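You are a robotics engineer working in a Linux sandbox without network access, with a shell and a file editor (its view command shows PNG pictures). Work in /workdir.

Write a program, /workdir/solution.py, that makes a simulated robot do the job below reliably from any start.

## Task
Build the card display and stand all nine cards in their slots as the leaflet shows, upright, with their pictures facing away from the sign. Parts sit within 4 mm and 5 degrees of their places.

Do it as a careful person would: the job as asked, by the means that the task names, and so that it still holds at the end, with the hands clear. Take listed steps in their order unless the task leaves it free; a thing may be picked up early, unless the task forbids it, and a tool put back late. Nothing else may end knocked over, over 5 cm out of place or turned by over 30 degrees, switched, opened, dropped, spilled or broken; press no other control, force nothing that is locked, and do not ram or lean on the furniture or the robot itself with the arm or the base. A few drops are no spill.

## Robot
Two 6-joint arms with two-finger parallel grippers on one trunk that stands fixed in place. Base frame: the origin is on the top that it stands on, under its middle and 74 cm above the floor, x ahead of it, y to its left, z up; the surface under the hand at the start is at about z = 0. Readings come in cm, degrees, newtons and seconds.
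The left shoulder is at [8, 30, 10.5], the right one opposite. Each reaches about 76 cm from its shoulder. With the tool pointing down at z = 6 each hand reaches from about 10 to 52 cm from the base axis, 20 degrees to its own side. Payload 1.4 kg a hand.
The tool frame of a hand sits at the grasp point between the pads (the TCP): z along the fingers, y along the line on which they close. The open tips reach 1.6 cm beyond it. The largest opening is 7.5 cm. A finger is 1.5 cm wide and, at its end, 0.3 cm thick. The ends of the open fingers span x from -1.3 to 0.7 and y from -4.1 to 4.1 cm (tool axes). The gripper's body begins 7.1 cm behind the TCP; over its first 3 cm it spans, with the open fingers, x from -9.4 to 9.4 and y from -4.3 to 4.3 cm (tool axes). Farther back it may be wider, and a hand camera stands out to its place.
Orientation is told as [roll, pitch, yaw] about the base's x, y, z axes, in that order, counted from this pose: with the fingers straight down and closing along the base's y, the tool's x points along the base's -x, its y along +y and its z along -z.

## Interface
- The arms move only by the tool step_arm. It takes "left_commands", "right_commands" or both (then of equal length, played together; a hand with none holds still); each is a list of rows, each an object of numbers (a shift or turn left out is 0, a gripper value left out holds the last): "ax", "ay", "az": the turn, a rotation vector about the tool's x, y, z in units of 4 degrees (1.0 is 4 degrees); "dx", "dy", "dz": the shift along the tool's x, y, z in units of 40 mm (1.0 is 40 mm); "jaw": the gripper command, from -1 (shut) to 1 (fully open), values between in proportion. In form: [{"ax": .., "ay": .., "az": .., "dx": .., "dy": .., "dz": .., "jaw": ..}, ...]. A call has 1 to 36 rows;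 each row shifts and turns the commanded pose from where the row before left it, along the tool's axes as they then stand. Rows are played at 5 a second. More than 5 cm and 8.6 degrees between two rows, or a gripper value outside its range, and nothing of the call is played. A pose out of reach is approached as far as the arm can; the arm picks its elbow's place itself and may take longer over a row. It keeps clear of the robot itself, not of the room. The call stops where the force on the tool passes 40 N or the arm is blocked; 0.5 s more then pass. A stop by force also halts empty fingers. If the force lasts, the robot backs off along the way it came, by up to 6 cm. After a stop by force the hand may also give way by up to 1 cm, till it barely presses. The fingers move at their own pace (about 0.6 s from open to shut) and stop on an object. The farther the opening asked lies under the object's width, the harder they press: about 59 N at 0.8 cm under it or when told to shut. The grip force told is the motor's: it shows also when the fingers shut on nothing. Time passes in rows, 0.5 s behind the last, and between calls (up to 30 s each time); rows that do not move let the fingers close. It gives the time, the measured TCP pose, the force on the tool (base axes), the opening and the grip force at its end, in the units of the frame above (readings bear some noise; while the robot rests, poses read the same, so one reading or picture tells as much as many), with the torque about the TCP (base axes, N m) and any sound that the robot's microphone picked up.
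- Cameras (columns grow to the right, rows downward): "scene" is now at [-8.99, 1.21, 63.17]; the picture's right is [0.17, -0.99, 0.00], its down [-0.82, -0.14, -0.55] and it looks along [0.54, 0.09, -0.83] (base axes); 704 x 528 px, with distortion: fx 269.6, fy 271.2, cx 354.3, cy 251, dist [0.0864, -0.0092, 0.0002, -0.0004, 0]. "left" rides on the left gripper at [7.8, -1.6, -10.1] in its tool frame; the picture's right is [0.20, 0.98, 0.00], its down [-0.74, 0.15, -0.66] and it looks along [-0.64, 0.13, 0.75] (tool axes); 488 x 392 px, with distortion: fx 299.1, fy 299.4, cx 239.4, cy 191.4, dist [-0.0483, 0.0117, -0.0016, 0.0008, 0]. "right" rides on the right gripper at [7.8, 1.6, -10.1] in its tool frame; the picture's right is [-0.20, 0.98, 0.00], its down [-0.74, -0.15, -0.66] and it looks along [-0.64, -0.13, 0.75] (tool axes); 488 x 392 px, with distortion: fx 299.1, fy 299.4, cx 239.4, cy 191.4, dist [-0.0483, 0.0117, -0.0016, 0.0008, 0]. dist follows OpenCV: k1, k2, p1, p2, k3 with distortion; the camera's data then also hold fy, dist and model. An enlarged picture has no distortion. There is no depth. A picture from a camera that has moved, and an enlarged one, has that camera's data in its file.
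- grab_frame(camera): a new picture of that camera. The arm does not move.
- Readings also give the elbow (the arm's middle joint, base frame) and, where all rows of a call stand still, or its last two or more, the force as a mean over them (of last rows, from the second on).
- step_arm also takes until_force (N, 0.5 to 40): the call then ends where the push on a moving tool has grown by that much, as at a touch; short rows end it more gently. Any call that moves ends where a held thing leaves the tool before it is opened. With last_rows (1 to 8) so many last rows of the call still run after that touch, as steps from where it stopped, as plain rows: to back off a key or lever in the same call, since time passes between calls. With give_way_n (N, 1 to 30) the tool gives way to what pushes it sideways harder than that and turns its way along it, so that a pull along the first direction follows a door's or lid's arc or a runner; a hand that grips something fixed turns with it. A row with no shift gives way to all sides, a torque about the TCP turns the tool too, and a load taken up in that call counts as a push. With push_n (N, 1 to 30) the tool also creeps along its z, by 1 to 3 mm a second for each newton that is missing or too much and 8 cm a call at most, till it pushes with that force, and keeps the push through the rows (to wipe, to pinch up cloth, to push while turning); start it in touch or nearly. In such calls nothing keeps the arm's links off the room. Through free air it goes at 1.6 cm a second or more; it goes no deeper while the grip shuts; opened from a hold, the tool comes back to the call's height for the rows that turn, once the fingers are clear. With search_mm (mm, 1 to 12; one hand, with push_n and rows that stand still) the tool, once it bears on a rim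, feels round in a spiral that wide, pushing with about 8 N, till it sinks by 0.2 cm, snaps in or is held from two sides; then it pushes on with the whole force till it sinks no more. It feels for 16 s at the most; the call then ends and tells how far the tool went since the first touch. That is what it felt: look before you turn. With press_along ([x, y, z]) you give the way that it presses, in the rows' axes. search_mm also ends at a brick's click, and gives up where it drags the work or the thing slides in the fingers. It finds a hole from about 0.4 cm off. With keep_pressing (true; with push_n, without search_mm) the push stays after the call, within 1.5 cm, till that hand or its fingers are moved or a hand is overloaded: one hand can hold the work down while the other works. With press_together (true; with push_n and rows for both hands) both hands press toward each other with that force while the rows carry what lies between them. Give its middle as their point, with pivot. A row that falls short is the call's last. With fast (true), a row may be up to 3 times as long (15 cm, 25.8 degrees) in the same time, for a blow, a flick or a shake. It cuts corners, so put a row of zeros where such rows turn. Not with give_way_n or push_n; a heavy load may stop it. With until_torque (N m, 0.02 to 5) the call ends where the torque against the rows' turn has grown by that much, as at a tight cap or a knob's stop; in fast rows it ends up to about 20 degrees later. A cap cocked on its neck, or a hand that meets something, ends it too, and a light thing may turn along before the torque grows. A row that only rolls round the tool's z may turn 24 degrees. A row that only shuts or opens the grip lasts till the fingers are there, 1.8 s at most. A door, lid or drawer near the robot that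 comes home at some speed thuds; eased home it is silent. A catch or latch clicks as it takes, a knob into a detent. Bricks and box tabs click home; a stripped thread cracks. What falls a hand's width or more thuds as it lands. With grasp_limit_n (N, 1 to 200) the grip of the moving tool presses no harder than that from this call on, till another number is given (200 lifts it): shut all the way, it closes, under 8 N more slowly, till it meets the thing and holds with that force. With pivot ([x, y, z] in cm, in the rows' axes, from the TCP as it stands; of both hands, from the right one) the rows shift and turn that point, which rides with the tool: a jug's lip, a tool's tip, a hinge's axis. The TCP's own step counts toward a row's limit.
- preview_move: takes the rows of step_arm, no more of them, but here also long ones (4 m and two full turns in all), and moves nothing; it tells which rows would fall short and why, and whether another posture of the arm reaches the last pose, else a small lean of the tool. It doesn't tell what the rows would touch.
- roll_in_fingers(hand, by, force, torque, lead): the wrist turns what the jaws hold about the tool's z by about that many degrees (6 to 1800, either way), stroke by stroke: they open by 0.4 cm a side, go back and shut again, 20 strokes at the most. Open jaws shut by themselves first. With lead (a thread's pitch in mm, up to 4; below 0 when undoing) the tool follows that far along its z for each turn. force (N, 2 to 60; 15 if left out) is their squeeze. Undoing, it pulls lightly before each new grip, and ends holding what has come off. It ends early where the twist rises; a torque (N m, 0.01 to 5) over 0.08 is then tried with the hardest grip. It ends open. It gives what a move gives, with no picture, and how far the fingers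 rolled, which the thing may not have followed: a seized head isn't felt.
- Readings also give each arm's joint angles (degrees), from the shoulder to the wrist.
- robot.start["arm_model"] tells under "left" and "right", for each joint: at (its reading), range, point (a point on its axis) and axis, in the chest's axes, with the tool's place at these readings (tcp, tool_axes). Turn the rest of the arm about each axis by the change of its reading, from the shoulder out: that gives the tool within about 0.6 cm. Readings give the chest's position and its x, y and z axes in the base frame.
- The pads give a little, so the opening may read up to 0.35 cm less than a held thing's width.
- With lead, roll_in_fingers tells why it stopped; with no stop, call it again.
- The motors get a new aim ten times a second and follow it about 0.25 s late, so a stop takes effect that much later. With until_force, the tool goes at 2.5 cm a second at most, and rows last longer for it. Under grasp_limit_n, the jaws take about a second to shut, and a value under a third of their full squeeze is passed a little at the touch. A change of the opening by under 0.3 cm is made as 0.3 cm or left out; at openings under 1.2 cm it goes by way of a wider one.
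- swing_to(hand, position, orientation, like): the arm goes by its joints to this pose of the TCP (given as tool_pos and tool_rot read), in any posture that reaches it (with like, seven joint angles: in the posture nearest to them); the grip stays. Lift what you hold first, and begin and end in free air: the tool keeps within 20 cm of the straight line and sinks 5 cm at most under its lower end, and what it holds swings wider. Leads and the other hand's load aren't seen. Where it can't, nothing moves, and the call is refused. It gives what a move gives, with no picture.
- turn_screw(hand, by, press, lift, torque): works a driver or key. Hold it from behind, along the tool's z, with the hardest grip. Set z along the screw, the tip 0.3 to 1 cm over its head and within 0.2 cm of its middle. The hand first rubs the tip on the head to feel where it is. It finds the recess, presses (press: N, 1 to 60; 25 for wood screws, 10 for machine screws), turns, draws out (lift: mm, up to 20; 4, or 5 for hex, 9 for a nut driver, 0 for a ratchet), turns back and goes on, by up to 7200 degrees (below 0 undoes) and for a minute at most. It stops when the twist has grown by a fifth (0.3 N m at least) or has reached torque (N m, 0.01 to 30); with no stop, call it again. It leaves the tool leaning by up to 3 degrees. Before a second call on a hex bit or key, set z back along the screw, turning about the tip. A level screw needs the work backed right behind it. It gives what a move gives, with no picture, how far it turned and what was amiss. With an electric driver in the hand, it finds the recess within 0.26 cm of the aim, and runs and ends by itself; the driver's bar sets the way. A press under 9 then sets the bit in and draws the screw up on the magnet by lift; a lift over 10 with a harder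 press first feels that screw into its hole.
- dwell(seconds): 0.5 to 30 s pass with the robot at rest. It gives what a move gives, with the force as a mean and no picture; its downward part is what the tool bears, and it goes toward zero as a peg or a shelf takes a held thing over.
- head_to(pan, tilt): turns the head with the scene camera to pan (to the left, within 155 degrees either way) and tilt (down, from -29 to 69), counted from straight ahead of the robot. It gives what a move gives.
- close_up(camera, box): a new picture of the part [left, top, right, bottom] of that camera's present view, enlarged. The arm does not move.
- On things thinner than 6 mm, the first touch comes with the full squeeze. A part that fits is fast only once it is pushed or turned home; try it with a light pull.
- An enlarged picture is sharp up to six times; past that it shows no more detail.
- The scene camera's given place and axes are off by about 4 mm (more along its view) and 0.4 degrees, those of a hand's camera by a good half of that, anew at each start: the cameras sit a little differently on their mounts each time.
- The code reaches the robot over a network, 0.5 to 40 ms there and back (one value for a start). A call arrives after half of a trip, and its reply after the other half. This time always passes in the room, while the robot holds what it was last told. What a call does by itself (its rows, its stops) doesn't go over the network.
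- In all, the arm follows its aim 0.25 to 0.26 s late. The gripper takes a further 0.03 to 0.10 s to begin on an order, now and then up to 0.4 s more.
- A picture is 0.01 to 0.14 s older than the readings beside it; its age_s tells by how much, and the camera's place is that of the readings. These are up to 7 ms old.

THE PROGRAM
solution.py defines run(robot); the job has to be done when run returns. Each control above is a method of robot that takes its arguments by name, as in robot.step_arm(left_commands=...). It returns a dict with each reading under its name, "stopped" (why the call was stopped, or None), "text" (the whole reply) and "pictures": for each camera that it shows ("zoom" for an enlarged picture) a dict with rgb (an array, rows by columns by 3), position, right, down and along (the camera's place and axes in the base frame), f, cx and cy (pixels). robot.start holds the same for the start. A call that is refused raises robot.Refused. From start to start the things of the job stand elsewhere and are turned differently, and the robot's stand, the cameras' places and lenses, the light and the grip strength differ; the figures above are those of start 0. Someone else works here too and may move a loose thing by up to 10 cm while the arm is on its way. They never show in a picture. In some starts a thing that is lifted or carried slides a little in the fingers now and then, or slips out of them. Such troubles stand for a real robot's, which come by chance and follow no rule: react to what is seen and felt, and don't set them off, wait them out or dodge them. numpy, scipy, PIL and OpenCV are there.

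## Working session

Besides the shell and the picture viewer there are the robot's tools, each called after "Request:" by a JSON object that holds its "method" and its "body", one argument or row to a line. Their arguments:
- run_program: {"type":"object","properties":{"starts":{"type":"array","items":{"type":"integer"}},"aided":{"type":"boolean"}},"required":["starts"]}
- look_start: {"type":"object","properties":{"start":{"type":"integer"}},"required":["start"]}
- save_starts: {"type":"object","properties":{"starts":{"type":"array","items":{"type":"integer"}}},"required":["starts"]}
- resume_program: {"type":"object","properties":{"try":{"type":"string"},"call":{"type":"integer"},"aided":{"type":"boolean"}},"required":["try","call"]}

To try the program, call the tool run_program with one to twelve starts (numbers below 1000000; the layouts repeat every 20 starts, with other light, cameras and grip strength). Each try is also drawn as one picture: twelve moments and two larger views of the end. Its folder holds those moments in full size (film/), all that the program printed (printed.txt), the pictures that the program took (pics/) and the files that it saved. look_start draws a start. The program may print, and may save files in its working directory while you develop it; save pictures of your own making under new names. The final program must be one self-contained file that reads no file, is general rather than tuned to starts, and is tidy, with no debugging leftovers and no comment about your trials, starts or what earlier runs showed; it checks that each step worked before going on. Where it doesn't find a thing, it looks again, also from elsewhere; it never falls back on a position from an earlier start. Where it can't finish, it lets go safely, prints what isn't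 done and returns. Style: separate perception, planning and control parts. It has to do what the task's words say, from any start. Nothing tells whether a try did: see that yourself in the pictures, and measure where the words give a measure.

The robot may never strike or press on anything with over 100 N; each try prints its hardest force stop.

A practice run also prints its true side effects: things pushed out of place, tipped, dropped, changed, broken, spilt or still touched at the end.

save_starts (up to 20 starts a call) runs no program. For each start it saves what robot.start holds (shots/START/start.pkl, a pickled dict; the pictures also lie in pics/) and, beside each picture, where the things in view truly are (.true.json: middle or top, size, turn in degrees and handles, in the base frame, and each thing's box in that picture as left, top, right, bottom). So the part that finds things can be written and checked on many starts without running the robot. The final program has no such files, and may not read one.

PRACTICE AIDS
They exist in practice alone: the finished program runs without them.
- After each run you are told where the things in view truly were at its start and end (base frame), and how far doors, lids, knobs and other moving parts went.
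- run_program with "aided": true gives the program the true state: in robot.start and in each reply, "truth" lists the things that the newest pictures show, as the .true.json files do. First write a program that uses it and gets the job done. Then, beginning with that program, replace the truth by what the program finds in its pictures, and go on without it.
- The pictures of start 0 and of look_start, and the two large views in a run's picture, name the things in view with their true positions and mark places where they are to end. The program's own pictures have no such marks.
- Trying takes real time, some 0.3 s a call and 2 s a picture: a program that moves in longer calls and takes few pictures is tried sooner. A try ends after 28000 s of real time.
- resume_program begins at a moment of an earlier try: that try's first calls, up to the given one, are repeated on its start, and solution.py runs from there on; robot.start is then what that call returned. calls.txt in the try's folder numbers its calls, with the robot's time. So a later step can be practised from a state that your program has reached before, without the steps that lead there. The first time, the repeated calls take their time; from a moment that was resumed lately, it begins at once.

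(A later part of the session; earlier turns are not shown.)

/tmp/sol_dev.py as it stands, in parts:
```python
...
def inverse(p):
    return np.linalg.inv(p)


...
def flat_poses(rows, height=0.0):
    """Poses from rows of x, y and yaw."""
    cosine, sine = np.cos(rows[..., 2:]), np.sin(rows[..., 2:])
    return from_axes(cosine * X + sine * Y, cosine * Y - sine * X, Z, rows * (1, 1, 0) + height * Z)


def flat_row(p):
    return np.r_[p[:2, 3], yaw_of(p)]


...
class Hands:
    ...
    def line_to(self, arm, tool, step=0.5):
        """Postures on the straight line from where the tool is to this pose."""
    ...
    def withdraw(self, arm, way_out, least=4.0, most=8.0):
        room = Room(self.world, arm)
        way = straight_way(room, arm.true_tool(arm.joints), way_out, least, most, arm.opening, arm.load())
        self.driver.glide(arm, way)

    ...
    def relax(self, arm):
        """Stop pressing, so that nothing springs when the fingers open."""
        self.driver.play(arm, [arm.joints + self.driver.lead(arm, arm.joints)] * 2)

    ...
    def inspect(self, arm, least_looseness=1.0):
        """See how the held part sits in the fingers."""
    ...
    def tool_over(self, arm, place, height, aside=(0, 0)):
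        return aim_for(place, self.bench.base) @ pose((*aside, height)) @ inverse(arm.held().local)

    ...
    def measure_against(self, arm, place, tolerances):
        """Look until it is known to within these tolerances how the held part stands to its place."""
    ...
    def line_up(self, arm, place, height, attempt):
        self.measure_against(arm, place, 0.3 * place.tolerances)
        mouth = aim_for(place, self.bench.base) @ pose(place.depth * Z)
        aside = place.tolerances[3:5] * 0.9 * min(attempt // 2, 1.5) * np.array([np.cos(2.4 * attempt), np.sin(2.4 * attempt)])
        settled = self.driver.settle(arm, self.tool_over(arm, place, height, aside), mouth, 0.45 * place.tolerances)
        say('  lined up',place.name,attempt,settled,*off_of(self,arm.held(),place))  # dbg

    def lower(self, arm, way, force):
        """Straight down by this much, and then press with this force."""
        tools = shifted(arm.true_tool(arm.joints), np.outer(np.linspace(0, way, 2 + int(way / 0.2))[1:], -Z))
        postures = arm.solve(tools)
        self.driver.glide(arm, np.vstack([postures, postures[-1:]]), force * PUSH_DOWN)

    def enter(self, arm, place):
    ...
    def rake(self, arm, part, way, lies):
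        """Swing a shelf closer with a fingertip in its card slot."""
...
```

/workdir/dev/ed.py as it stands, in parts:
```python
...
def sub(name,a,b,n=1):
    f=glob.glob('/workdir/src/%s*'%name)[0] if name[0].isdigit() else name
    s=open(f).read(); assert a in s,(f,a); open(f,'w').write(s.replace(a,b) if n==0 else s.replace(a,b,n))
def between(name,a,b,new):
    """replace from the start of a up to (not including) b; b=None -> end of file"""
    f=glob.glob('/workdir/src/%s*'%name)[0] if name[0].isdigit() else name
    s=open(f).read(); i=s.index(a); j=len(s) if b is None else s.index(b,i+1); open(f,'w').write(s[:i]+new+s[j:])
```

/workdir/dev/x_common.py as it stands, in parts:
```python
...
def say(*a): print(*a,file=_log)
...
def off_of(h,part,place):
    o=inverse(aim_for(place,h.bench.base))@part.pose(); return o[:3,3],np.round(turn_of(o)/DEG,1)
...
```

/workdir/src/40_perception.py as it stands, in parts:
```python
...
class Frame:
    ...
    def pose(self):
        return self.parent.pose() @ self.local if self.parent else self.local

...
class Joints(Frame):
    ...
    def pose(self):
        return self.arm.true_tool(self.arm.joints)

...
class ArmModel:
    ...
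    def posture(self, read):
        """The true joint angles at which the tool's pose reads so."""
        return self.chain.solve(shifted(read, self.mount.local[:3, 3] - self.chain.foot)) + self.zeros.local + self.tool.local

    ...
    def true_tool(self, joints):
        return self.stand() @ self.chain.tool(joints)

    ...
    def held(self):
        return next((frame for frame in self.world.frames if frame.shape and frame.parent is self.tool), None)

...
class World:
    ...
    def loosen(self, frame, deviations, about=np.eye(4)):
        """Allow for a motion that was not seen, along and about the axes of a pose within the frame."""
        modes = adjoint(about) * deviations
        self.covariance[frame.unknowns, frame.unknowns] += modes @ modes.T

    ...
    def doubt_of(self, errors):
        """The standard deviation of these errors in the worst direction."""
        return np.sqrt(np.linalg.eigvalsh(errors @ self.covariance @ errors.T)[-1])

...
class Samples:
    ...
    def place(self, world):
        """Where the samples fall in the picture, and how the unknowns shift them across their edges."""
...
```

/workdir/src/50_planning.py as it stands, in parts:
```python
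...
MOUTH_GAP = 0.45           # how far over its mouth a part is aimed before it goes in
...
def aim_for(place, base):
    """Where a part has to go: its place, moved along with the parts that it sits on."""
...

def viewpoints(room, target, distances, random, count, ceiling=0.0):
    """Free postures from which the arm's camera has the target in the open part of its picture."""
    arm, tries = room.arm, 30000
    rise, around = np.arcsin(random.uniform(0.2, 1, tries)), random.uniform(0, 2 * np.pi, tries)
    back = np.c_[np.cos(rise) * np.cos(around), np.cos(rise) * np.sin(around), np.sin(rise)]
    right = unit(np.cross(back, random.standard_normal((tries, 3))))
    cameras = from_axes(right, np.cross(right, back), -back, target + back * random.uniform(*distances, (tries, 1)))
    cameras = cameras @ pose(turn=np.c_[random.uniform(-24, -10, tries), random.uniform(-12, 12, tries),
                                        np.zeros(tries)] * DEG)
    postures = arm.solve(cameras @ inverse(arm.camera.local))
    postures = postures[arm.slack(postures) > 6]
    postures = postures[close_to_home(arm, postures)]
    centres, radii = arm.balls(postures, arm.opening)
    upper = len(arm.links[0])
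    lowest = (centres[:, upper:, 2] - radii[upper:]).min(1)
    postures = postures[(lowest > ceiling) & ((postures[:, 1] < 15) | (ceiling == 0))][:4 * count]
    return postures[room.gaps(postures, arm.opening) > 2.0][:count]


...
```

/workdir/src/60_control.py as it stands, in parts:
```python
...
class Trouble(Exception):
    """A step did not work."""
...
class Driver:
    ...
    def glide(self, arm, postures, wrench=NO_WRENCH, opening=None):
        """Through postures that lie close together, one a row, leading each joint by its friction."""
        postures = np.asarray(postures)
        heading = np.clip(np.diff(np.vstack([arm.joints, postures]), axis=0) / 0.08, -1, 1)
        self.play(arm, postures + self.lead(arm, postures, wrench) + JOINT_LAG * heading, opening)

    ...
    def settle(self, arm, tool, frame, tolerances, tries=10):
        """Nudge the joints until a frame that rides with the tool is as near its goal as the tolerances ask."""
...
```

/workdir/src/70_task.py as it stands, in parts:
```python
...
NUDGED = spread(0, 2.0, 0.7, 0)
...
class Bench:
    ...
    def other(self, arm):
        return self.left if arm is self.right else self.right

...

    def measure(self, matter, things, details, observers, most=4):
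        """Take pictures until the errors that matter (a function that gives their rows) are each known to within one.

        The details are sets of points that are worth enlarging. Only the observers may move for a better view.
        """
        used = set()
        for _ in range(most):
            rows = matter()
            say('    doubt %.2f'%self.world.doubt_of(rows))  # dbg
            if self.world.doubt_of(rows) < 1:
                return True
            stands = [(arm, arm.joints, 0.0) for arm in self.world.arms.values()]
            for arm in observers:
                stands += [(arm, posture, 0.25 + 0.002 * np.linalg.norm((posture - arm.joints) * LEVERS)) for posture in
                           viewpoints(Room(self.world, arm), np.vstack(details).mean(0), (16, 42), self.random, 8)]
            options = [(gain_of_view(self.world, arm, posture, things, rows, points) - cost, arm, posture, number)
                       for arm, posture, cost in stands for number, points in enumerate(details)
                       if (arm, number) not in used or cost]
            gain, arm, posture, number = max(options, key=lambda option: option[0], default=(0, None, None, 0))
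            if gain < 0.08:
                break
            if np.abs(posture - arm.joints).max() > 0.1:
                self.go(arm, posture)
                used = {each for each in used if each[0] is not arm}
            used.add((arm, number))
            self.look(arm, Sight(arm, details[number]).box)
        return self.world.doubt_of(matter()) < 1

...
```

```bash
cd /workdir; cat src/75_hands.py; cat dev/x_common.py dev/x_a.py dev/build.py dev/tools.py dev/show.py dev/lg.sh dev/ed.py
```

```text
IN_HAND = np.array([0.4 * DEG, 2.5 * DEG, 0.4 * DEG, 0.25, 0.04, 0.25])      # doubts about a held part, in the tool's axes
SLIDING = np.array([0, 3.5 * DEG, 0, 0.4, 0, 0.4])                           # how it may slide between the pads
GRIP_LEEWAY = np.array([1.5 * DEG, 2 * DEG, 1.5 * DEG, 0.25, 0.15, 0.25])
WALL_LEEWAY = np.array([2 * DEG, 2 * DEG, 1.5 * DEG, 0.4, 0.08, 0.2])
SEATED = spread(1.0, 0.4, 0.06, 0.25)                                         # doubts about a part in its place
PUSH_DOWN = np.r_[0, 0, 0, -Z]


def around(point, size):
    return point + size * np.array(list(itertools.product((-1, 1), repeat=3)))


def held_grip(arm, width):
    return Grips(inverse(arm.held().local)[None], np.array([width]), np.zeros(1))


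class Hands:
    """Taking, handing over and putting in; each is checked, and raises Trouble if it did not work."""

    def __init__(self, bench):
        self.bench, self.world, self.driver = bench, bench.world, bench.driver

    def line_to(self, arm, tool, step=0.5):
        """Postures on the straight line from where the tool is to this pose."""
        goal = arm.solve(tool)
        start = arm.true_tool(arm.joints)
        shares = np.linspace(0, 1, 2 + int(np.linalg.norm(tool[:3, 3] - start[:3, 3]) / step))[1:, None]
        postures = arm.solve(pose(start[:3, 3] + shares * (tool - start)[:3, 3], shares * turn_of(tool @ inverse(start)))
                             @ shifted(start, -start[:3, 3]))
        if not arm.slack(postures).min() > 0:
            raise Trouble(f"the {arm.hand} arm cannot reach")
        return np.vstack([postures, goal])

    def approach(self, arm, thing, grip, way_out, opening, leeway, pause=0.0):
        """Bring the open fingers round a thing: look from a little way off, then go in straight."""
        bench, planned = self.bench, thing.pose() @ grip
        way = straight_way(Room(self.world, arm, other_arm=False), planned, way_out, 4, 9, opening)
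        bench.make_way(arm, way, opening)
        bench.go(arm, way[-1], opening)
        bench.matches.pop(thing, None)
        bench.look(arm)
        if bench.matches.get(thing, 1) < SEEN and thing.parent is not bench.other(arm).tool:
            raise Astray(thing)
        observers = [each for each in [bench.other(arm)] if not each.held()]
        bench.measure(lambda: self.world.errors(thing, arm.tool, planned, 0.6 * leeway), self.world.family(thing),
                      [around(planned[:3, 3], 5)], observers, 2)
        tool = thing.pose() @ grip
        say('  approach',arm.hand,thing.name,'way',len(way),'moved',(inverse(planned)@tool)[:3,3],'match',bench.matches.get(thing))  # dbg
        if np.linalg.norm((tool - planned)[:3, 3]) > 2.0:
            raise Trouble(f"the {thing.name} has moved")
        self.driver.glide(arm, self.line_to(arm, shifted(tool, (len(way) - 1) * 0.45 * way_out), 1.0))
        self.driver.glide(arm, self.line_to(arm, shifted(tool, pause * way_out), 0.6))
        if np.linalg.norm(arm.tool.pose()[:3, 3] - tool[:3, 3] - pause * way_out) > 1.0:
            self.withdraw(arm, way_out)
            raise Trouble(f"something is in the way at the {thing.name}")
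        self.driver.settle(arm, shifted(tool, pause * way_out), shifted(tool, pause * way_out), leeway, 6)
        return tool

    def withdraw(self, arm, way_out, least=4.0, most=8.0):
        room = Room(self.world, arm)
        way = straight_way(room, arm.true_tool(arm.joints), way_out, least, most, arm.opening, arm.load())
        self.driver.glide(arm, way)

    def close(self, arm, width):
        self.driver.set_fingers(arm, 0.0)
        say('  closed',arm.opening,'of',width)  # dbg
        return width - 0.45 < arm.opening < width + 0.25

    def relax(self, arm):
        """Stop pressing, so that nothing springs when the fingers open."""
        self.driver.play(arm, [arm.joints + self.driver.lead(arm, arm.joints)] * 2)

    def grasp(self, part, leg, tool, way_out):
        """Close the fingers on a part. The pads bring it into their plane; within that it stays as it was."""
        arm = leg.arm
        tool = self.approach(arm, part, inverse(part.pose()) @ tool, way_out, finger_opening(leg.width), GRIP_LEEWAY)
        off = inverse(arm.tool.pose()) @ tool
        if not self.close(arm, leg.width):
            self.driver.set_fingers(arm, finger_opening(leg.width))
            self.withdraw(arm, way_out)
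            raise Astray(part)
        self.world.attach(part, arm.tool, pose(off[:3, 3] * (1, 0, 1), turn_of(off) * Y) @ inverse(leg.grip), np.zeros(6))
        self.world.loosen(part, IN_HAND, inverse(part.local))
        part.width = leg.width

    def inspect(self, arm, least_looseness=1.0):
        """See how the held part sits in the fingers."""
        part, bench = arm.held(), self.bench
        for looseness in (least_looseness, 2.5):
            self.world.loosen(part, looseness * SLIDING, inverse(part.local))
            bench.matches.pop(part, None)
            before = part.local  # dbg
            bench.look(arm)
            say('  in hand',part.name,bench.matches.get(part),(part.local@inverse(before))[:3,3],turn_of(part.local@inverse(before))/DEG)  # dbg
            if bench.matches.get(part, 1) > SEEN:
                return
        raise Astray(part)

    def take(self, part, leg):
        arm, depth = leg.arm, part.depth
        station = Station(Room(self.world, arm, [part], other_arm=False), part.shape, part.pose(), depth,
                          Grips(leg.grip[None], np.array([leg.width]), np.zeros(1)))
        self.grasp(part, leg, station.tools[0], station.exits[0])
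        self.withdraw(arm, Z, depth + MOUTH_GAP, depth + 5)
        self.inspect(arm)

    def hand_over(self, giver, leg):
        part, taker, bench = giver.held(), leg.arm, self.bench
        width = part.width
        bench.go(giver, giver.solve(leg.meeting @ inverse(part.local)))
        self.inspect(giver)
        tool = part.pose() @ leg.grip
        self.grasp(part, leg, tool, -tool[:3, 2])
        self.driver.set_fingers(giver, finger_opening(width))
        self.withdraw(giver, -giver.tool.pose()[:3, 2], 5.0, 9.0)
        self.inspect(taker)
        bench.park(giver)

    def put_in(self, arm, place):
        """Line the held part up over its place, lower it in, press it home and let go."""
        part, bench = arm.held(), self.bench
        station = Station(Room(self.world, arm, other_arm=False), part.shape, aim_for(place, bench.base), place.depth,
                          held_grip(arm, part.width))
        if not np.isfinite(station.merits[0]):
            raise Trouble(f"the {place.name} cannot be reached with this grip")
        self.world.relabel(part, inverse(station.tools[0] @ part.local) @ aim_for(place, bench.base))
        over = place.depth + MOUTH_GAP
        way = straight_way(Room(self.world, arm, other_arm=False), self.tool_over(arm, place, over), Z, 0, 3,
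                           part.width, arm.load())
        bench.make_way(arm, way)
        bench.go(arm, way[-1])
        bench.matches.pop(bench.base, None)
        self.inspect(arm)
        if bench.matches.get(bench.base, 1) < SEEN:
            bench.confirm(bench.base)
        for attempt in range(8):
            self.driver.glide(arm, self.line_to(arm, self.tool_over(arm, place, over), 0.4))
            if attempt:
                self.inspect(arm)
            self.line_up(arm, place, over, attempt)
            if self.enter(arm, place) and self.press_home(arm, place):
                break
        else:
            self.withdraw(arm, Z, place.depth + 1, place.depth + 4)
            raise Trouble(f"the {place.name} does not go in")
        place.part, part.depth = part, place.depth
        self.world.attach(part, bench.base, inverse(bench.base.pose()) @ aim_for(place, bench.base), SEATED)
        self.driver.set_fingers(arm, finger_opening(part.width))
        self.withdraw(arm, station.exits[0])

    def tool_over(self, arm, place, height, aside=(0, 0)):
        return aim_for(place, self.bench.base) @ pose((*aside, height)) @ inverse(arm.held().local)

    def heights(self, part, place):
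        """How far each end of a part is above its seat."""
        return transform(inverse(aim_for(place, self.bench.base)) @ part.pose(), place.ends)[:, 2]

    def measure_against(self, arm, place, tolerances):
        """Look until it is known to within these tolerances how the held part stands to its place."""
        part, bench = arm.held(), self.bench
        mouth = aim_for(place, bench.base) @ pose(place.depth * Z)
        supports = [support.part if support else bench.base for support in place.supports]

        def errors():
            return np.vstack([self.world.errors(part, bench.base, mouth, tolerances)[:3]]
                             + [self.world.errors(part, support, mouth @ pose(end), tolerances)[3:] / np.sqrt(2)
                                for end, support in zip(place.ends, supports)])

        ends = transform(mouth, place.ends)
        details = [np.vstack([around(end, 2.5) for end in ends] + [around(mouth[:3, 3] + 5 * Z, 2.5)])]
        details += [around(end, 3.0) for end in ends if np.linalg.norm(place.ends[0]) > 5]
        bench.measure(errors, [part] + self.world.family(bench.base), details, [bench.other(arm)])

    def line_up(self, arm, place, height, attempt):
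        self.measure_against(arm, place, 0.3 * place.tolerances)
        mouth = aim_for(place, self.bench.base) @ pose(place.depth * Z)
        aside = place.tolerances[3:5] * 0.9 * min(attempt // 2, 1.5) * np.array([np.cos(2.4 * attempt), np.sin(2.4 * attempt)])
        settled = self.driver.settle(arm, self.tool_over(arm, place, height, aside), mouth, 0.45 * place.tolerances)
        say('  lined up',place.name,attempt,settled,*off_of(self,arm.held(),place))  # dbg

    def lower(self, arm, way, force):
        """Straight down by this much, and then press with this force."""
        tools = shifted(arm.true_tool(arm.joints), np.outer(np.linspace(0, way, 2 + int(way / 0.2))[1:], -Z))
        postures = arm.solve(tools)
        self.driver.glide(arm, np.vstack([postures, postures[-1:]]), force * PUSH_DOWN)

    def enter(self, arm, place):
        part = arm.held()
        self.lower(arm, max(self.heights(part, place).mean() - place.depth + 0.5, 0.1), 0.0)
        for force in (0, 4, 8):
            if force:
                self.lower(arm, 0.1, force)
            say('   enter',force,*off_of(self,part,place),self.heights(part,place)-place.depth)  # dbg
            if self.heights(part, place).max() < place.depth - place.grab:
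                return True
        self.relax(arm)
        return False

    def press_home(self, arm, place):
        """Press the part down, ever harder until a picture shows that it is home or that it has missed its place."""
        part = arm.held()
        for force in (5, 12, 20):
            self.lower(arm, max(self.heights(part, place).mean(), 0.05), 2)
            self.lower(arm, 0.1, force)
            say('   home',force,*off_of(self,part,place),self.heights(part,place))  # dbg
            self.relax(arm)
            self.world.loosen(self.bench.base, 0.1 * NUDGED)
            self.inspect(arm, 0.5)
            self.measure_against(arm, place, np.array([1, 1, 1, 1, 1, 0.12]))
            heights = self.heights(part, place)
            say('   seen',*off_of(self,part,place),heights)  # dbg
            if heights.min() < 0.25 and heights.max() < 0.5:
                return True
            if heights.max() > place.depth - 0.3:
                break
        return False

    def rake(self, arm, part, way, lies):
        """Swing a shelf closer with a fingertip in its card slot."""
        start = part.local
        tool = self.approach(arm, part, inverse(part.pose()) @ way[0], Z, 0.0, GRIP_LEEWAY, 0.4)
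        self.lower(arm, 0.4, 3.0)
        self.driver.glide(arm, arm.solve(tool @ inverse(way[0]) @ way), 3.0 * PUSH_DOWN)
        self.withdraw(arm, Z, 2.5)
        guesses = inverse(part.parent.pose() if part.parent else np.eye(4)) @ lies
        part.local = guesses[-1]
        self.bench.confirm(part, guesses[:-3:5], spread(0, 3.0, 0.8, 0))
        say('  raked',flat_row(start)/[1,1,DEG],flat_row(part.local)/[1,1,DEG],flat_row(guesses[-1])/[1,1,DEG])  # dbg

    def slide_base(self, arm, grip, way):
        """Pinch a wall of the base and drag it along the way, pressing as hard as its friction asks."""
        base, driver = self.bench.base, self.driver
        tool = self.approach(arm, base, grip, Z, WALL_OPENING, WALL_LEEWAY, WALL_DEPTH + 0.4)
        self.lower(arm, WALL_DEPTH + 0.4, 0.0)
        say('  wall',(inverse(tool)@arm.tool.pose())[:3,3])  # dbg
        if (arm.tool.pose() - tool)[2, 3] < 0.4 and self.close(arm, WALL_WIDTH):
            grip = inverse(base.pose()) @ arm.tool.pose()
            self.bench.make_way(arm, arm.solve(way @ grip), WALL_OPENING)
            driver.drag(arm, np.concatenate([way, way[-1:]]) @ grip, inverse(grip))
            self.relax(arm)
            self.relax(arm)
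            base.local = flat_poses(flat_row(arm.tool.pose() @ inverse(grip)))
            self.world.doubt(base, spread(0.03, 3.0, 0.7, 0.03))
            for tray in self.bench.fixtures[1:3]:
                if footprint_gaps(way, base.shape, [tray]).min() < 2.0:
                    self.world.loosen(tray, spread(0, 1.5, 0.5, 0))
        driver.set_fingers(arm, WALL_OPENING)
        self.withdraw(arm, Z)


import pickle, time, os, sys
np.set_printoptions(precision=2, suppress=True, linewidth=220)
_log=open('log.txt','w',buffering=1) if os.path.basename(os.path.dirname(os.getcwd()))=='runs' else sys.stdout
def say(*a): print(*a,file=_log)
def overlay(world,view,things=None,s=1.5):
    im=cv2.resize(np.clip(view.rgb[:,:,::-1],0,255).astype(np.uint8),None,fx=s,fy=s,interpolation=cv2.INTER_CUBIC)
    things=things or world.things()
    if not things: return im
    sm=Samples(world,view,things,4.0)
    if len(sm.rows)==0: return im
    off,st=sm.candidates(2.0);f=(st*(np.abs(off)<1)).max(1)
    for p,k,w in zip(sm.pixels,f,sm.weight):
        cv2.circle(im,tuple(np.rint(((p+.5)*s-.5)*8).astype(int)),6,(0,255,0) if k>.4 else (0,255,255) if k>.2 else (255,0,255) if w>.4 else (255,160,0),-1,cv2.LINE_AA,3)
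    return im
def state_of(b):
    w=b.world
    return dict(frames=[(f.name,w.frames.index(f.parent) if f.parent else None,f.local.copy(),f.known) for f in w.frames],cov=w.covariance.copy(),depths=[f.depth for f in w.frames],widths=[f.width for f in w.frames],places=[w.frames.index(p.part) if p.part else None for p in b.job.places] if hasattr(b,'job') else [],sags={h:(b.driver.sags[a].samples,b.driver.sags[a].weights) for h,a in w.arms.items()},
                arms={h:(a.read.copy(),a.opening,a.balance.copy(),b.driver.commands[a].copy(),a.given_camera) for h,a in w.arms.items()})
def set_state(b,s):
    w=b.world
    for f,(n,p,l,k) in zip(w.frames,s['frames']): f.name,f.parent,f.local,f.known=n,(None if p is None else w.frames[p]),l,k
    w.covariance=s['cov'].copy()
    for f,d in zip(w.frames,s.get('depths',[])): f.depth=d
    for f,d in zip(w.frames,s.get('widths',[])): f.width=d
    if hasattr(b,'job'):
        for p,k in zip(b.job.places,s.get('places',[])): p.part=None if k is None else w.frames[k]
    for h,v in s.get('sags',{}).items(): g=b.driver.sags[w.arms[h]]; g.samples,g.weights=v
    for h,a in w.arms.items(): a.read,a.opening,a.balance,b.driver.commands[a],a.given_camera=s['arms'][h]
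class Counted:
    def __init__(s,robot): s._r,s.n,s.start,s.Refused=robot,0,robot.start,robot.Refused
    def __getattr__(s,name):
        def call(**k):
            r=getattr(s._r,name)(**k); s.n+=1; return r
        return call
_look=Bench.look
def look(self,arm,*a,**k):
    os.makedirs('looks',exist_ok=True)
    pic=self.driver.picture; keep={}
    def picture(*a,**k):
        p=pic(*a,**k); keep['p']=p; keep['s']=state_of(self); return p
    self.driver.picture=picture
    r=_look(self,arm,*a,**k); self.driver.picture=pic
    n=self.driver.robot.n
    p=dict(keep['p']); p['rgb']=cv2.imencode('.png',p['rgb'])[1]
    s1=state_of(self); s1['cov']=None; keep['s']['cov']=keep['s']['cov'].astype(np.float32)
    pickle.dump((arm.hand,keep['s'],s1,p),open('looks/%03d.pkl'%n,'wb'))
    say('  [%d] look'%n,arm.hand,'z%.1f'%(r[0].focal[0]/arm.lens.focal[0]),' '.join('%s %d/%.2f%s'%(g.name,f.total,f.overall,'' if f.good else 'X') for g,f in r[1].items() if f.total>5))
    return r
Bench.look=look
def checkpoint(b,name):
    b.driver.set_fingers(b.right,None)
    pickle.dump((b.driver.robot.n,state_of(b)),open('cp_%s.pkl'%name,'wb')); say('checkpoint',name,b.driver.robot.n)
def begin(robot,resume=None):
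    robot=Counted(robot)
    if resume:
        run,name=resume
        robot.start=pickle.load(open(f'/workdir/runs/{run}/start.pkl','rb'))
    pickle.dump(robot.start,open('start.pkl','wb'))
    b=Bench(robot); b.job=Job(b)
    if resume:
        robot.n,s=pickle.load(open(f'/workdir/runs/{run}/cp_{name}.pkl','rb')); set_state(b,s)
    return b
def report(b):
    say([(g.name,g.local[:2,3],round(yaw_of(g.local)/DEG,1)) for g in b.fixtures])
    for a in b.world.arms.values(): say(a.hand,a.zeros.local,a.mount.local[:3,3]-a.chain.foot,turn_of(a.mount.local)/DEG,(inverse(a.given_camera)@a.camera.local)[:3,3],np.sqrt(np.diag(b.world.covariance))[a.camera.unknowns][3:])
def off_of(h,part,place):
    o=inverse(aim_for(place,h.bench.base))@part.pose(); return o[:3,3],np.round(turn_of(o)/DEG,1)
def which(robot,pattern):
    """(run, checkpoint) whose saved readings match robot.start."""
    import glob
    q=np.r_[robot.start['right_tool_pos'],robot.start['left_tool_pos']]; best=(1e9,None)
    for f in glob.glob('/workdir/runs/%s/cp_*.pkl'%pattern):
        run=f.split('/')[-2]; s=pickle.load(open(f,'rb'))[1]
        if s['arms']['left'][0].shape!=(4,4): continue
        e=np.abs(q-np.concatenate([s['arms'][h][0][:3,3] for h in ('right','left')])).max()-1e-5*int(run[:3])
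        best=min(best,(e,(run,os.path.basename(f)[3:-4])))
    say('resume',best); return best[1]
def _after(cls,name):
    f=getattr(cls,name)
    def g(self,*a,**k):
        say('>',name,'t=%.0f'%time.process_time()); r=f(self,*a,**k); b=self.bench
        if isinstance(b.driver.robot,Counted): checkpoint(b,'%s%d'%(name,b.driver.robot.n+1))
        return r
    setattr(cls,name,g)
for _c,_n in ((Hands,'take'),(Hands,'hand_over'),(Job,'fill'),(Job,'set_base'),(Job,'get_to_know')): _after(_c,_n)
_play=Driver.play; PLAYS=[]
def play(self,arm,commands,*a,**k):
    q0,c0=arm.joints.copy(),self.commands[arm].copy()
    try: return _play(self,arm,commands,*a,**k)
    finally:
        if isinstance(self.robot,Counted):
            h=arm.held(); f=sys._getframe(1)
            pickle.dump(dict(n=self.robot.n,hand=arm.hand,by=f.f_code.co_name+'<'+f.f_back.f_code.co_name,q0=q0,c0=c0,q=arm.joints.copy(),c=np.array(commands)[-8:],held=h and h.name,sag=self.sags[arm].at(arm.joints),lead=self.lead(arm,arm.joints),force=LAST.get(arm.hand+'_contact_force'),torque=LAST.get(arm.hand+'_torque'),ja=LAST.get(arm.hand+'_joint angles'),text=LAST.get('text')),open('plays.pkl','ab'))
Driver.play=play
_note=Driver.note; LAST={}
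def note(self,reply): LAST.update({k:v for k,v in reply.items() if k!='pictures'}); return _note(self,reply)
Driver.note=note


def run(robot):
    import traceback
    b=begin(robot,which(robot,'[0-9]*') if robot.start['clock']>0 else None); j=b.job
    try: j.do()
    except Exception: say(traceback.format_exc()); print(traceback.format_exc()[-300:])
    say('cpu',time.process_time(),'undone',j.undone()); print('undone',len(j.undone()),j.undone()[:1])
    try:
        for a in b.world.arms.values():
            if not a.held(): b.park(a)
    except Trouble: pass
import glob,sys,re
final=sys.argv[1:2]==['final']
files=sorted(glob.glob('/workdir/src/[0-9]*.py'))+([] if final else ['/workdir/dev/'+f for f in sys.argv[1:]])
text=''.join(open(f).read() for f in files)
if final: text=''.join(l for l in text.splitlines(True) if not l.rstrip().endswith('# dbg'))
open('/workdir/solution.py','w').write(text)
compile(text,'solution.py','exec')
import sys,json,glob,pickle,os,time
_src=''.join(open(f).read() for f in sorted(glob.glob('/workdir/src/[0-9]*.py'))+['/workdir/dev/x_common.py'])
open('/tmp/sol_dev.py','w').write(_src); sys.path.insert(0,'/tmp')
from sol_dev import *
import sol_dev
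def load(f):
    c=json.load(open(f.replace('.png','.json')))
    c={k:(np.array(v) if isinstance(v,list) else v) for k,v in c.items()}
    c['rgb']=cv2.imread(f)[:,:,::-1].copy(); return c
def grid(ims,out='/workdir/view/a.png',cols=2):
    h=max(i.shape[0] for i in ims);w=max(i.shape[1] for i in ims);cols=min(cols,len(ims));rows=(len(ims)+cols-1)//cols
    S=np.zeros((rows*h,cols*w,3),np.uint8)
    for k,i in enumerate(ims):
        r,c=divmod(k,cols);S[r*h:r*h+i.shape[0],c*w:c*w+i.shape[1]]=i
    cv2.imwrite(out,S)
def rundir(r): return sorted(glob.glob(f'/workdir/runs/{r}*'))[-1]
class Dummy:
    Refused=Exception
    def __init__(s,start): s.start=start
def bench_of(run): return Bench(Dummy(pickle.load(open(rundir(run)+'/start.pkl','rb'))))
def load_look(run,n,after=True,b=None):
    b=b or bench_of(run)
    hand,s0,s1,p=pickle.load(open(rundir(run)+'/looks/%03d.pkl'%n,'rb'))
    s0['cov']=s0['cov'].astype(float); s1['cov']=s0['cov']; set_state(b,s1 if after else s0)
    p['rgb']=cv2.imdecode(p['rgb'],1); a=b.world.arms[hand]
    return b,a,View(b.world,a,p)
def looks_of(run): return sorted(int(os.path.basename(f)[:-4]) for f in glob.glob(rundir(run)+'/looks/*.pkl'))
def raw(v,s=1): return cv2.resize(np.clip(v.rgb[:,:,::-1],0,255).astype(np.uint8),None,fx=s,fy=s,interpolation=cv2.INTER_CUBIC)
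def rectify(v,frame,xr,yr,s=30,step=1):
    xs=np.arange(xr[0]*s,xr[1]*s)/s;ys=np.arange(yr[1]*s,yr[0]*s,-1)/s
    P=np.stack(np.broadcast_arrays(xs[None],ys[:,None],0),-1).reshape(-1,3)
    px=v.project(transform(inverse(v.camera.pose())@frame,P)).reshape(len(ys),len(xs),2)
    im=np.clip(v.colours(px)[:,:,::-1],0,255).astype(np.uint8).copy();im[~v.inside(px,0)]=0
    for x in np.arange(np.ceil(xr[0]/step)*step,xr[1],step):
        u=int(round((x-xr[0])*s));cv2.putText(im,'%g'%x,(u-5,10),0,.33,(255,255,0),1)
        for y in np.arange(np.ceil(yr[0]/step)*step,yr[1],step):
            w=int(round((yr[1]-y)*s));cv2.circle(im,(u,w),1,(255,0,0),-1);cv2.putText(im,'%g'%y,(0,w+4),0,.33,(255,255,0),1)
    return im
def load_cp(run,name):
    b=bench_of(run); b.job=Job(b); set_state(b,pickle.load(open(rundir(run)+'/cp_%s.pkl'%name,'rb'))[1]); return b
def binding(w,arm,q,opening,ignore=()):
    c,r=arm.balls(q[None],opening); c=c[0]; out=[]
    for t in w.things():
        if t in ignore or t.parent is arm.tool: continue
        d=box_distances(c,*w.boxes([t]))-r; out.append((round(d.min(),2),t.name,int(d.argmin())))
    R=Room(w,arm); d=np.linalg.norm(c[6:,None]-R.rounds[:,:3],axis=-1)-r[6:,None]-R.rounds[:,3]; out.append((round(d.min(),2),'round',np.unravel_index(d.argmin(),d.shape)))
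    return sorted(out,key=lambda o:o[0])[:4]
def plays(run):
    out=[]; f=open(rundir(run)+'/plays.pkl','rb')
    while True:
        try: out.append(pickle.load(f))
        except EOFError: return out
from tools import *
run,cols,s=sys.argv[1],int(sys.argv[2]),float(sys.argv[3]);ims=[];b=bench_of(run)
for n in sys.argv[4:]:
    _,a,v=load_look(run,int(n.rstrip('rb')),not n.endswith('b'),b)
    im=raw(v,s) if n.endswith('r') else overlay(b.world,v,s=s);cv2.putText(im,n+a.hand[0],(4,16),0,.55,(0,255,255),2);ims.append(im)
grid(ims,cols=cols)
#!/bin/bash
# lg.sh run from-pattern nlines [all]
f=$(ls -d /workdir/runs/$1* | tail -1)/log.txt
if [ -z "$4" ]; then grep -v -e '^  \[' -e 'drag' -e doubt -e checkpoint -e '^> ' -e '^ *File' -e '^    ' $f; else grep -v -e drag -e checkpoint -e '^> ' -e '^ *File' -e '^    [^d]' $f; fi | sed 's/array//g; s/np.float64//g; s/  */ /g; s/\[ /[/g; s/\(\.[0-9][0-9]\)[0-9]*/\1/g' | cut -c1-160 | awk "/$2/{p=1} p" | head -$3
import glob
def sub(name,a,b,n=1):
    f=glob.glob('/workdir/src/%s*'%name)[0] if name[0].isdigit() else name
    s=open(f).read(); assert a in s,(f,a); open(f,'w').write(s.replace(a,b) if n==0 else s.replace(a,b,n))
def between(name,a,b,new):
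    """replace from the start of a up to (not including) b; b=None -> end of file"""
    f=glob.glob('/workdir/src/%s*'%name)[0] if name[0].isdigit() else name
    s=open(f).read(); i=s.index(a); j=len(s) if b is None else s.index(b,i+1); open(f,'w').write(s[:i]+new+s[j:])
```

```bash
cd /workdir/dev; cat > /tmp/e1.py <<'EOF'
import sys; sys.path.insert(0,'/workdir/dev')
from ed import *
between('75','        for attempt in range(8):\n            self.driver.glide(arm, self.line_to(arm, self.tool_over','        place.part, part.depth = part','''        if not self.feel_in(arm, place):
            self.withdraw(arm, Z, place.depth + 1, place.depth + 4)
            raise Trouble(f"the {place.name} does not go in")
''')
sub('75','''    def tool_over(self, arm, place, height, aside=(0, 0)):
        return aim_for(place, self.bench.base) @ pose((*aside, height)) @ inverse(arm.held().local)
''','''    def tool_over(self, arm, place, height, aside=np.zeros(3)):
        return aim_for(place, self.bench.base) @ flat_poses(aside, height) @ inverse(arm.held().local)

    def aside(self, arm, place, read):
        """The held part's x, y and yaw from its place when the tool's pose reads so."""
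        return flat_row(inverse(aim_for(place, self.bench.base)) @ arm.true_tool(arm.posture(read)) @ arm.held().local)
''')
between('75','    def line_up(self','    def lower(self','''    def feel_in(self, arm, place):
        """Set the part down on its mouth, here and there, until it goes in."""
        over, misses, drift = place.depth + MOUTH_GAP, [], np.zeros(3)
        for attempt in range(12):
            self.driver.glide(arm, self.line_to(arm, self.tool_over(arm, place, over), 0.4))
            if attempt % 3 == 0:
                if attempt:
                    self.inspect(arm, 0.5)
                    self.world.loosen(self.bench.base, 0.1 * NUDGED)
                self.measure_against(arm, place, 0.3 * place.tolerances, fresh=attempt > 0)
            aim = next_aim([self.aside(arm, place, read)[:2] for read in misses], place.tolerances[3:5])
            mouth = aim_for(place, self.bench.base) @ pose(place.depth * Z)
            settled = self.driver.settle(arm, self.tool_over(arm, place, over, np.r_[aim, 0] - drift), mouth, 0.45 * place.tolerances)
            start = self.aside(arm, place, arm.read)
            say('  lined up',place.name,attempt,settled,'aim',aim,*off_of(self,arm.held(),place))  # dbg
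            if not self.sink(arm, place, 4.0):
                drift += (self.aside(arm, place, arm.read) - start - drift) / min(attempt + 1.3, 2.5)
                misses.append(arm.read)
            elif self.press_home(arm, place):
                return True
            self.relax(arm)
        return False

''')
between('75','    def enter(self','    def rake(self','''    def sink(self, arm, place, force):
        """Lower the part bit by bit while it follows, pressing with this force at most. Tells whether it has entered."""
        part, way, push = arm.held(), MOUTH_GAP + 0.15, 0.0
        for _ in range(14):
            before = self.heights(part, place).mean()
            self.lower(arm, way, push)
            height = self.heights(part, place).mean()
            say('   sink',push,*off_of(self,part,place),self.heights(part,place))  # dbg
            if before - height > 0.15 + push / GIVE:
                way, push = np.clip(height + 0.2, 0.3, 0.6), 0.0
            elif not push:
                way, push = 0.1, force
            else:
                break
        return self.heights(part, place).max() < place.depth - place.grab

    def press_home(self, arm, place):
        """Press the part down, ever harder until a picture shows that it is home or that it has missed its place."""
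        part = arm.held()
        for force in (0.0, 10.0, 18.0):
            if force:
                self.sink(arm, place, force)
            self.relax(arm)
            self.world.loosen(self.bench.base, 0.05 * NUDGED)
            self.inspect(arm, 0.3)
            self.measure_against(arm, place, np.array([1, 1, 1, 1, 1, 0.12]))
            heights = self.heights(part, place)
            say('   seen',*off_of(self,part,place),heights)  # dbg
            if heights.min() < 0.25 and heights.max() < 0.5:
                return True
            if heights.max() > place.depth - 0.3:
                break
        return False

''')
sub('75','def measure_against(self, arm, place, tolerances):','def measure_against(self, arm, place, tolerances, fresh=False):')
sub('75',"details, [bench.other(arm)])\n","details, [bench.other(arm)], fresh=fresh)\n")
sub('75','PUSH_DOWN = np.r_[0, 0, 0, -Z]\n','PUSH_DOWN = np.r_[0, 0, 0, -Z]\nGIVE = 25.0         # a pressing arm bends by a cm for so many newtons without its readings showing it\n')
sub('50','def viewpoints(','''def next_aim(misses, capture):
    """Where a part most likely goes in, given where it did not and how far off it may be."""
    grid = np.stack(np.meshgrid(*[np.linspace(-3, 3, 31)] * 2, indexing="ij"), -1)
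    chance = (1 + np.sum(grid ** 2, -1) / 1.5) ** -3.0
    for miss in misses:
        chance *= 1 - 0.8 * np.exp(-np.sum((grid - miss / capture) ** 4, -1))
    return grid.reshape(-1, 2)[ndimage.gaussian_filter(chance, 3.0).argmax()] * capture


def viewpoints(''')
sub('70','def measure(self, matter, things, details, observers, most=4):','def measure(self, matter, things, details, observers, most=4, fresh=False):')
sub('70','''Only the observers may move for a better view.
''','''Only the observers may move for a better view;
        for a fresh look they must.
''')
sub('70','''            if self.world.doubt_of(rows) < 1:
                return True
            stands = [(arm, arm.joints, 0.0) for arm in self.world.arms.values()]
''','''            if self.world.doubt_of(rows) < 1 and not fresh:
                return True
            stands = [(arm, arm.joints, 0.0) for arm in self.world.arms.values() if not fresh]
''')
sub('70','''            if gain < 0.08:
                break
''','''            if arm is None or (gain < 0.08 and not fresh):
                break
            fresh = False
''')
EOF
python3 /tmp/e1.py; cat x_push.py | head -40; python3 build.py x_common.py x_a.py; ls ../runs/033_start1 | head -30; grep -a 'cpu' ../runs/033_start*/log.txt | cut -c1-100; for r in 1 2 3 4; do stat -c '%y' ../runs/033_start$r/start.pkl ../runs/033_start$r/log.txt; done
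```

```text
def run(robot):
    b=begin(robot,('014_start1','cal'))
    R,L,d=b.right,b.left,b.driver
    b.go(L,RAISED)
    def tool_at(p,yaw,lean=0): return pose(p,yaw*DEG*Z)@pose(turn=-lean*DEG*Y)@from_axes(-X,Y,-Z,(0,0,0))
    d.set_fingers(R,0.)
    at=lambda *p:transform(b.base.pose(),np.array([p],float))[0]
    b.go(R,R.solve(tool_at(at(0,11.8,8),43,15)))
    d.play(R,[R.solve(tool_at(at(0,11.8,z),43,15)) for z in (6,4,3,2.3,2.3)])
    for y0 in (11.5,9.5,7.5,5.5):
        say(d.play(R,[R.solve(tool_at(at(0,y,2.3),43,15)) for y in np.arange(y0,y0-2,-.25)]+[R.solve(tool_at(at(0,y0-1.75,2.3),43,15))]*3),d.reply['right_contact_force'],d.reply.get('right_mean force'))
    d.play(R,[R.solve(tool_at(at(0,4.5,z),43,15)) for z in (3,4,6,8)])
calls.txt
cp_fill163.pkl
cp_fill211.pkl
cp_fill237.pkl
cp_fill264.pkl
cp_fill366.pkl
cp_fill403.pkl
cp_fill429.pkl
cp_fill497.pkl
cp_fill603.pkl
cp_get_to_know58.pkl
cp_hand_over146.pkl
cp_hand_over191.pkl
cp_hand_over460.pkl
cp_hand_over474.pkl
cp_set_base120.pkl
cp_take130.pkl
cp_take172.pkl
cp_take220.pkl
cp_take249.pkl
cp_take343.pkl
cp_take377.pkl
cp_take413.pkl
cp_take444.pkl
cp_take509.pkl
cp_take623.pkl
film
film.png
log.txt
looks
../runs/033_start1/log.txt:cpu 83.408281722 undone ['red card', 'blue card', 'green card', 'pink car
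../runs/033_start2/log.txt:cpu 78.002688221 undone ['red card', 'blue card', 'green card', 'pink car
../runs/033_start3/log.txt:cpu 39.063988472 undone ['middle shelf', 'back shelf', 'left post', 'righ
../runs/033_start4/log.txt:cpu 37.36263716 undone ['front shelf', 'middle shelf', 'back shelf', 'lef
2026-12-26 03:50:08.024741223 +0000
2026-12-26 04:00:12.438745321 +0000
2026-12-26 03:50:09.594723288 +0000
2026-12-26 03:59:13.066743151 +0000
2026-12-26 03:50:09.675053055 +0000
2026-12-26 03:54:10.615051874 +0000
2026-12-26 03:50:09.582723287 +0000
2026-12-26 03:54:11.714732137 +0000
```

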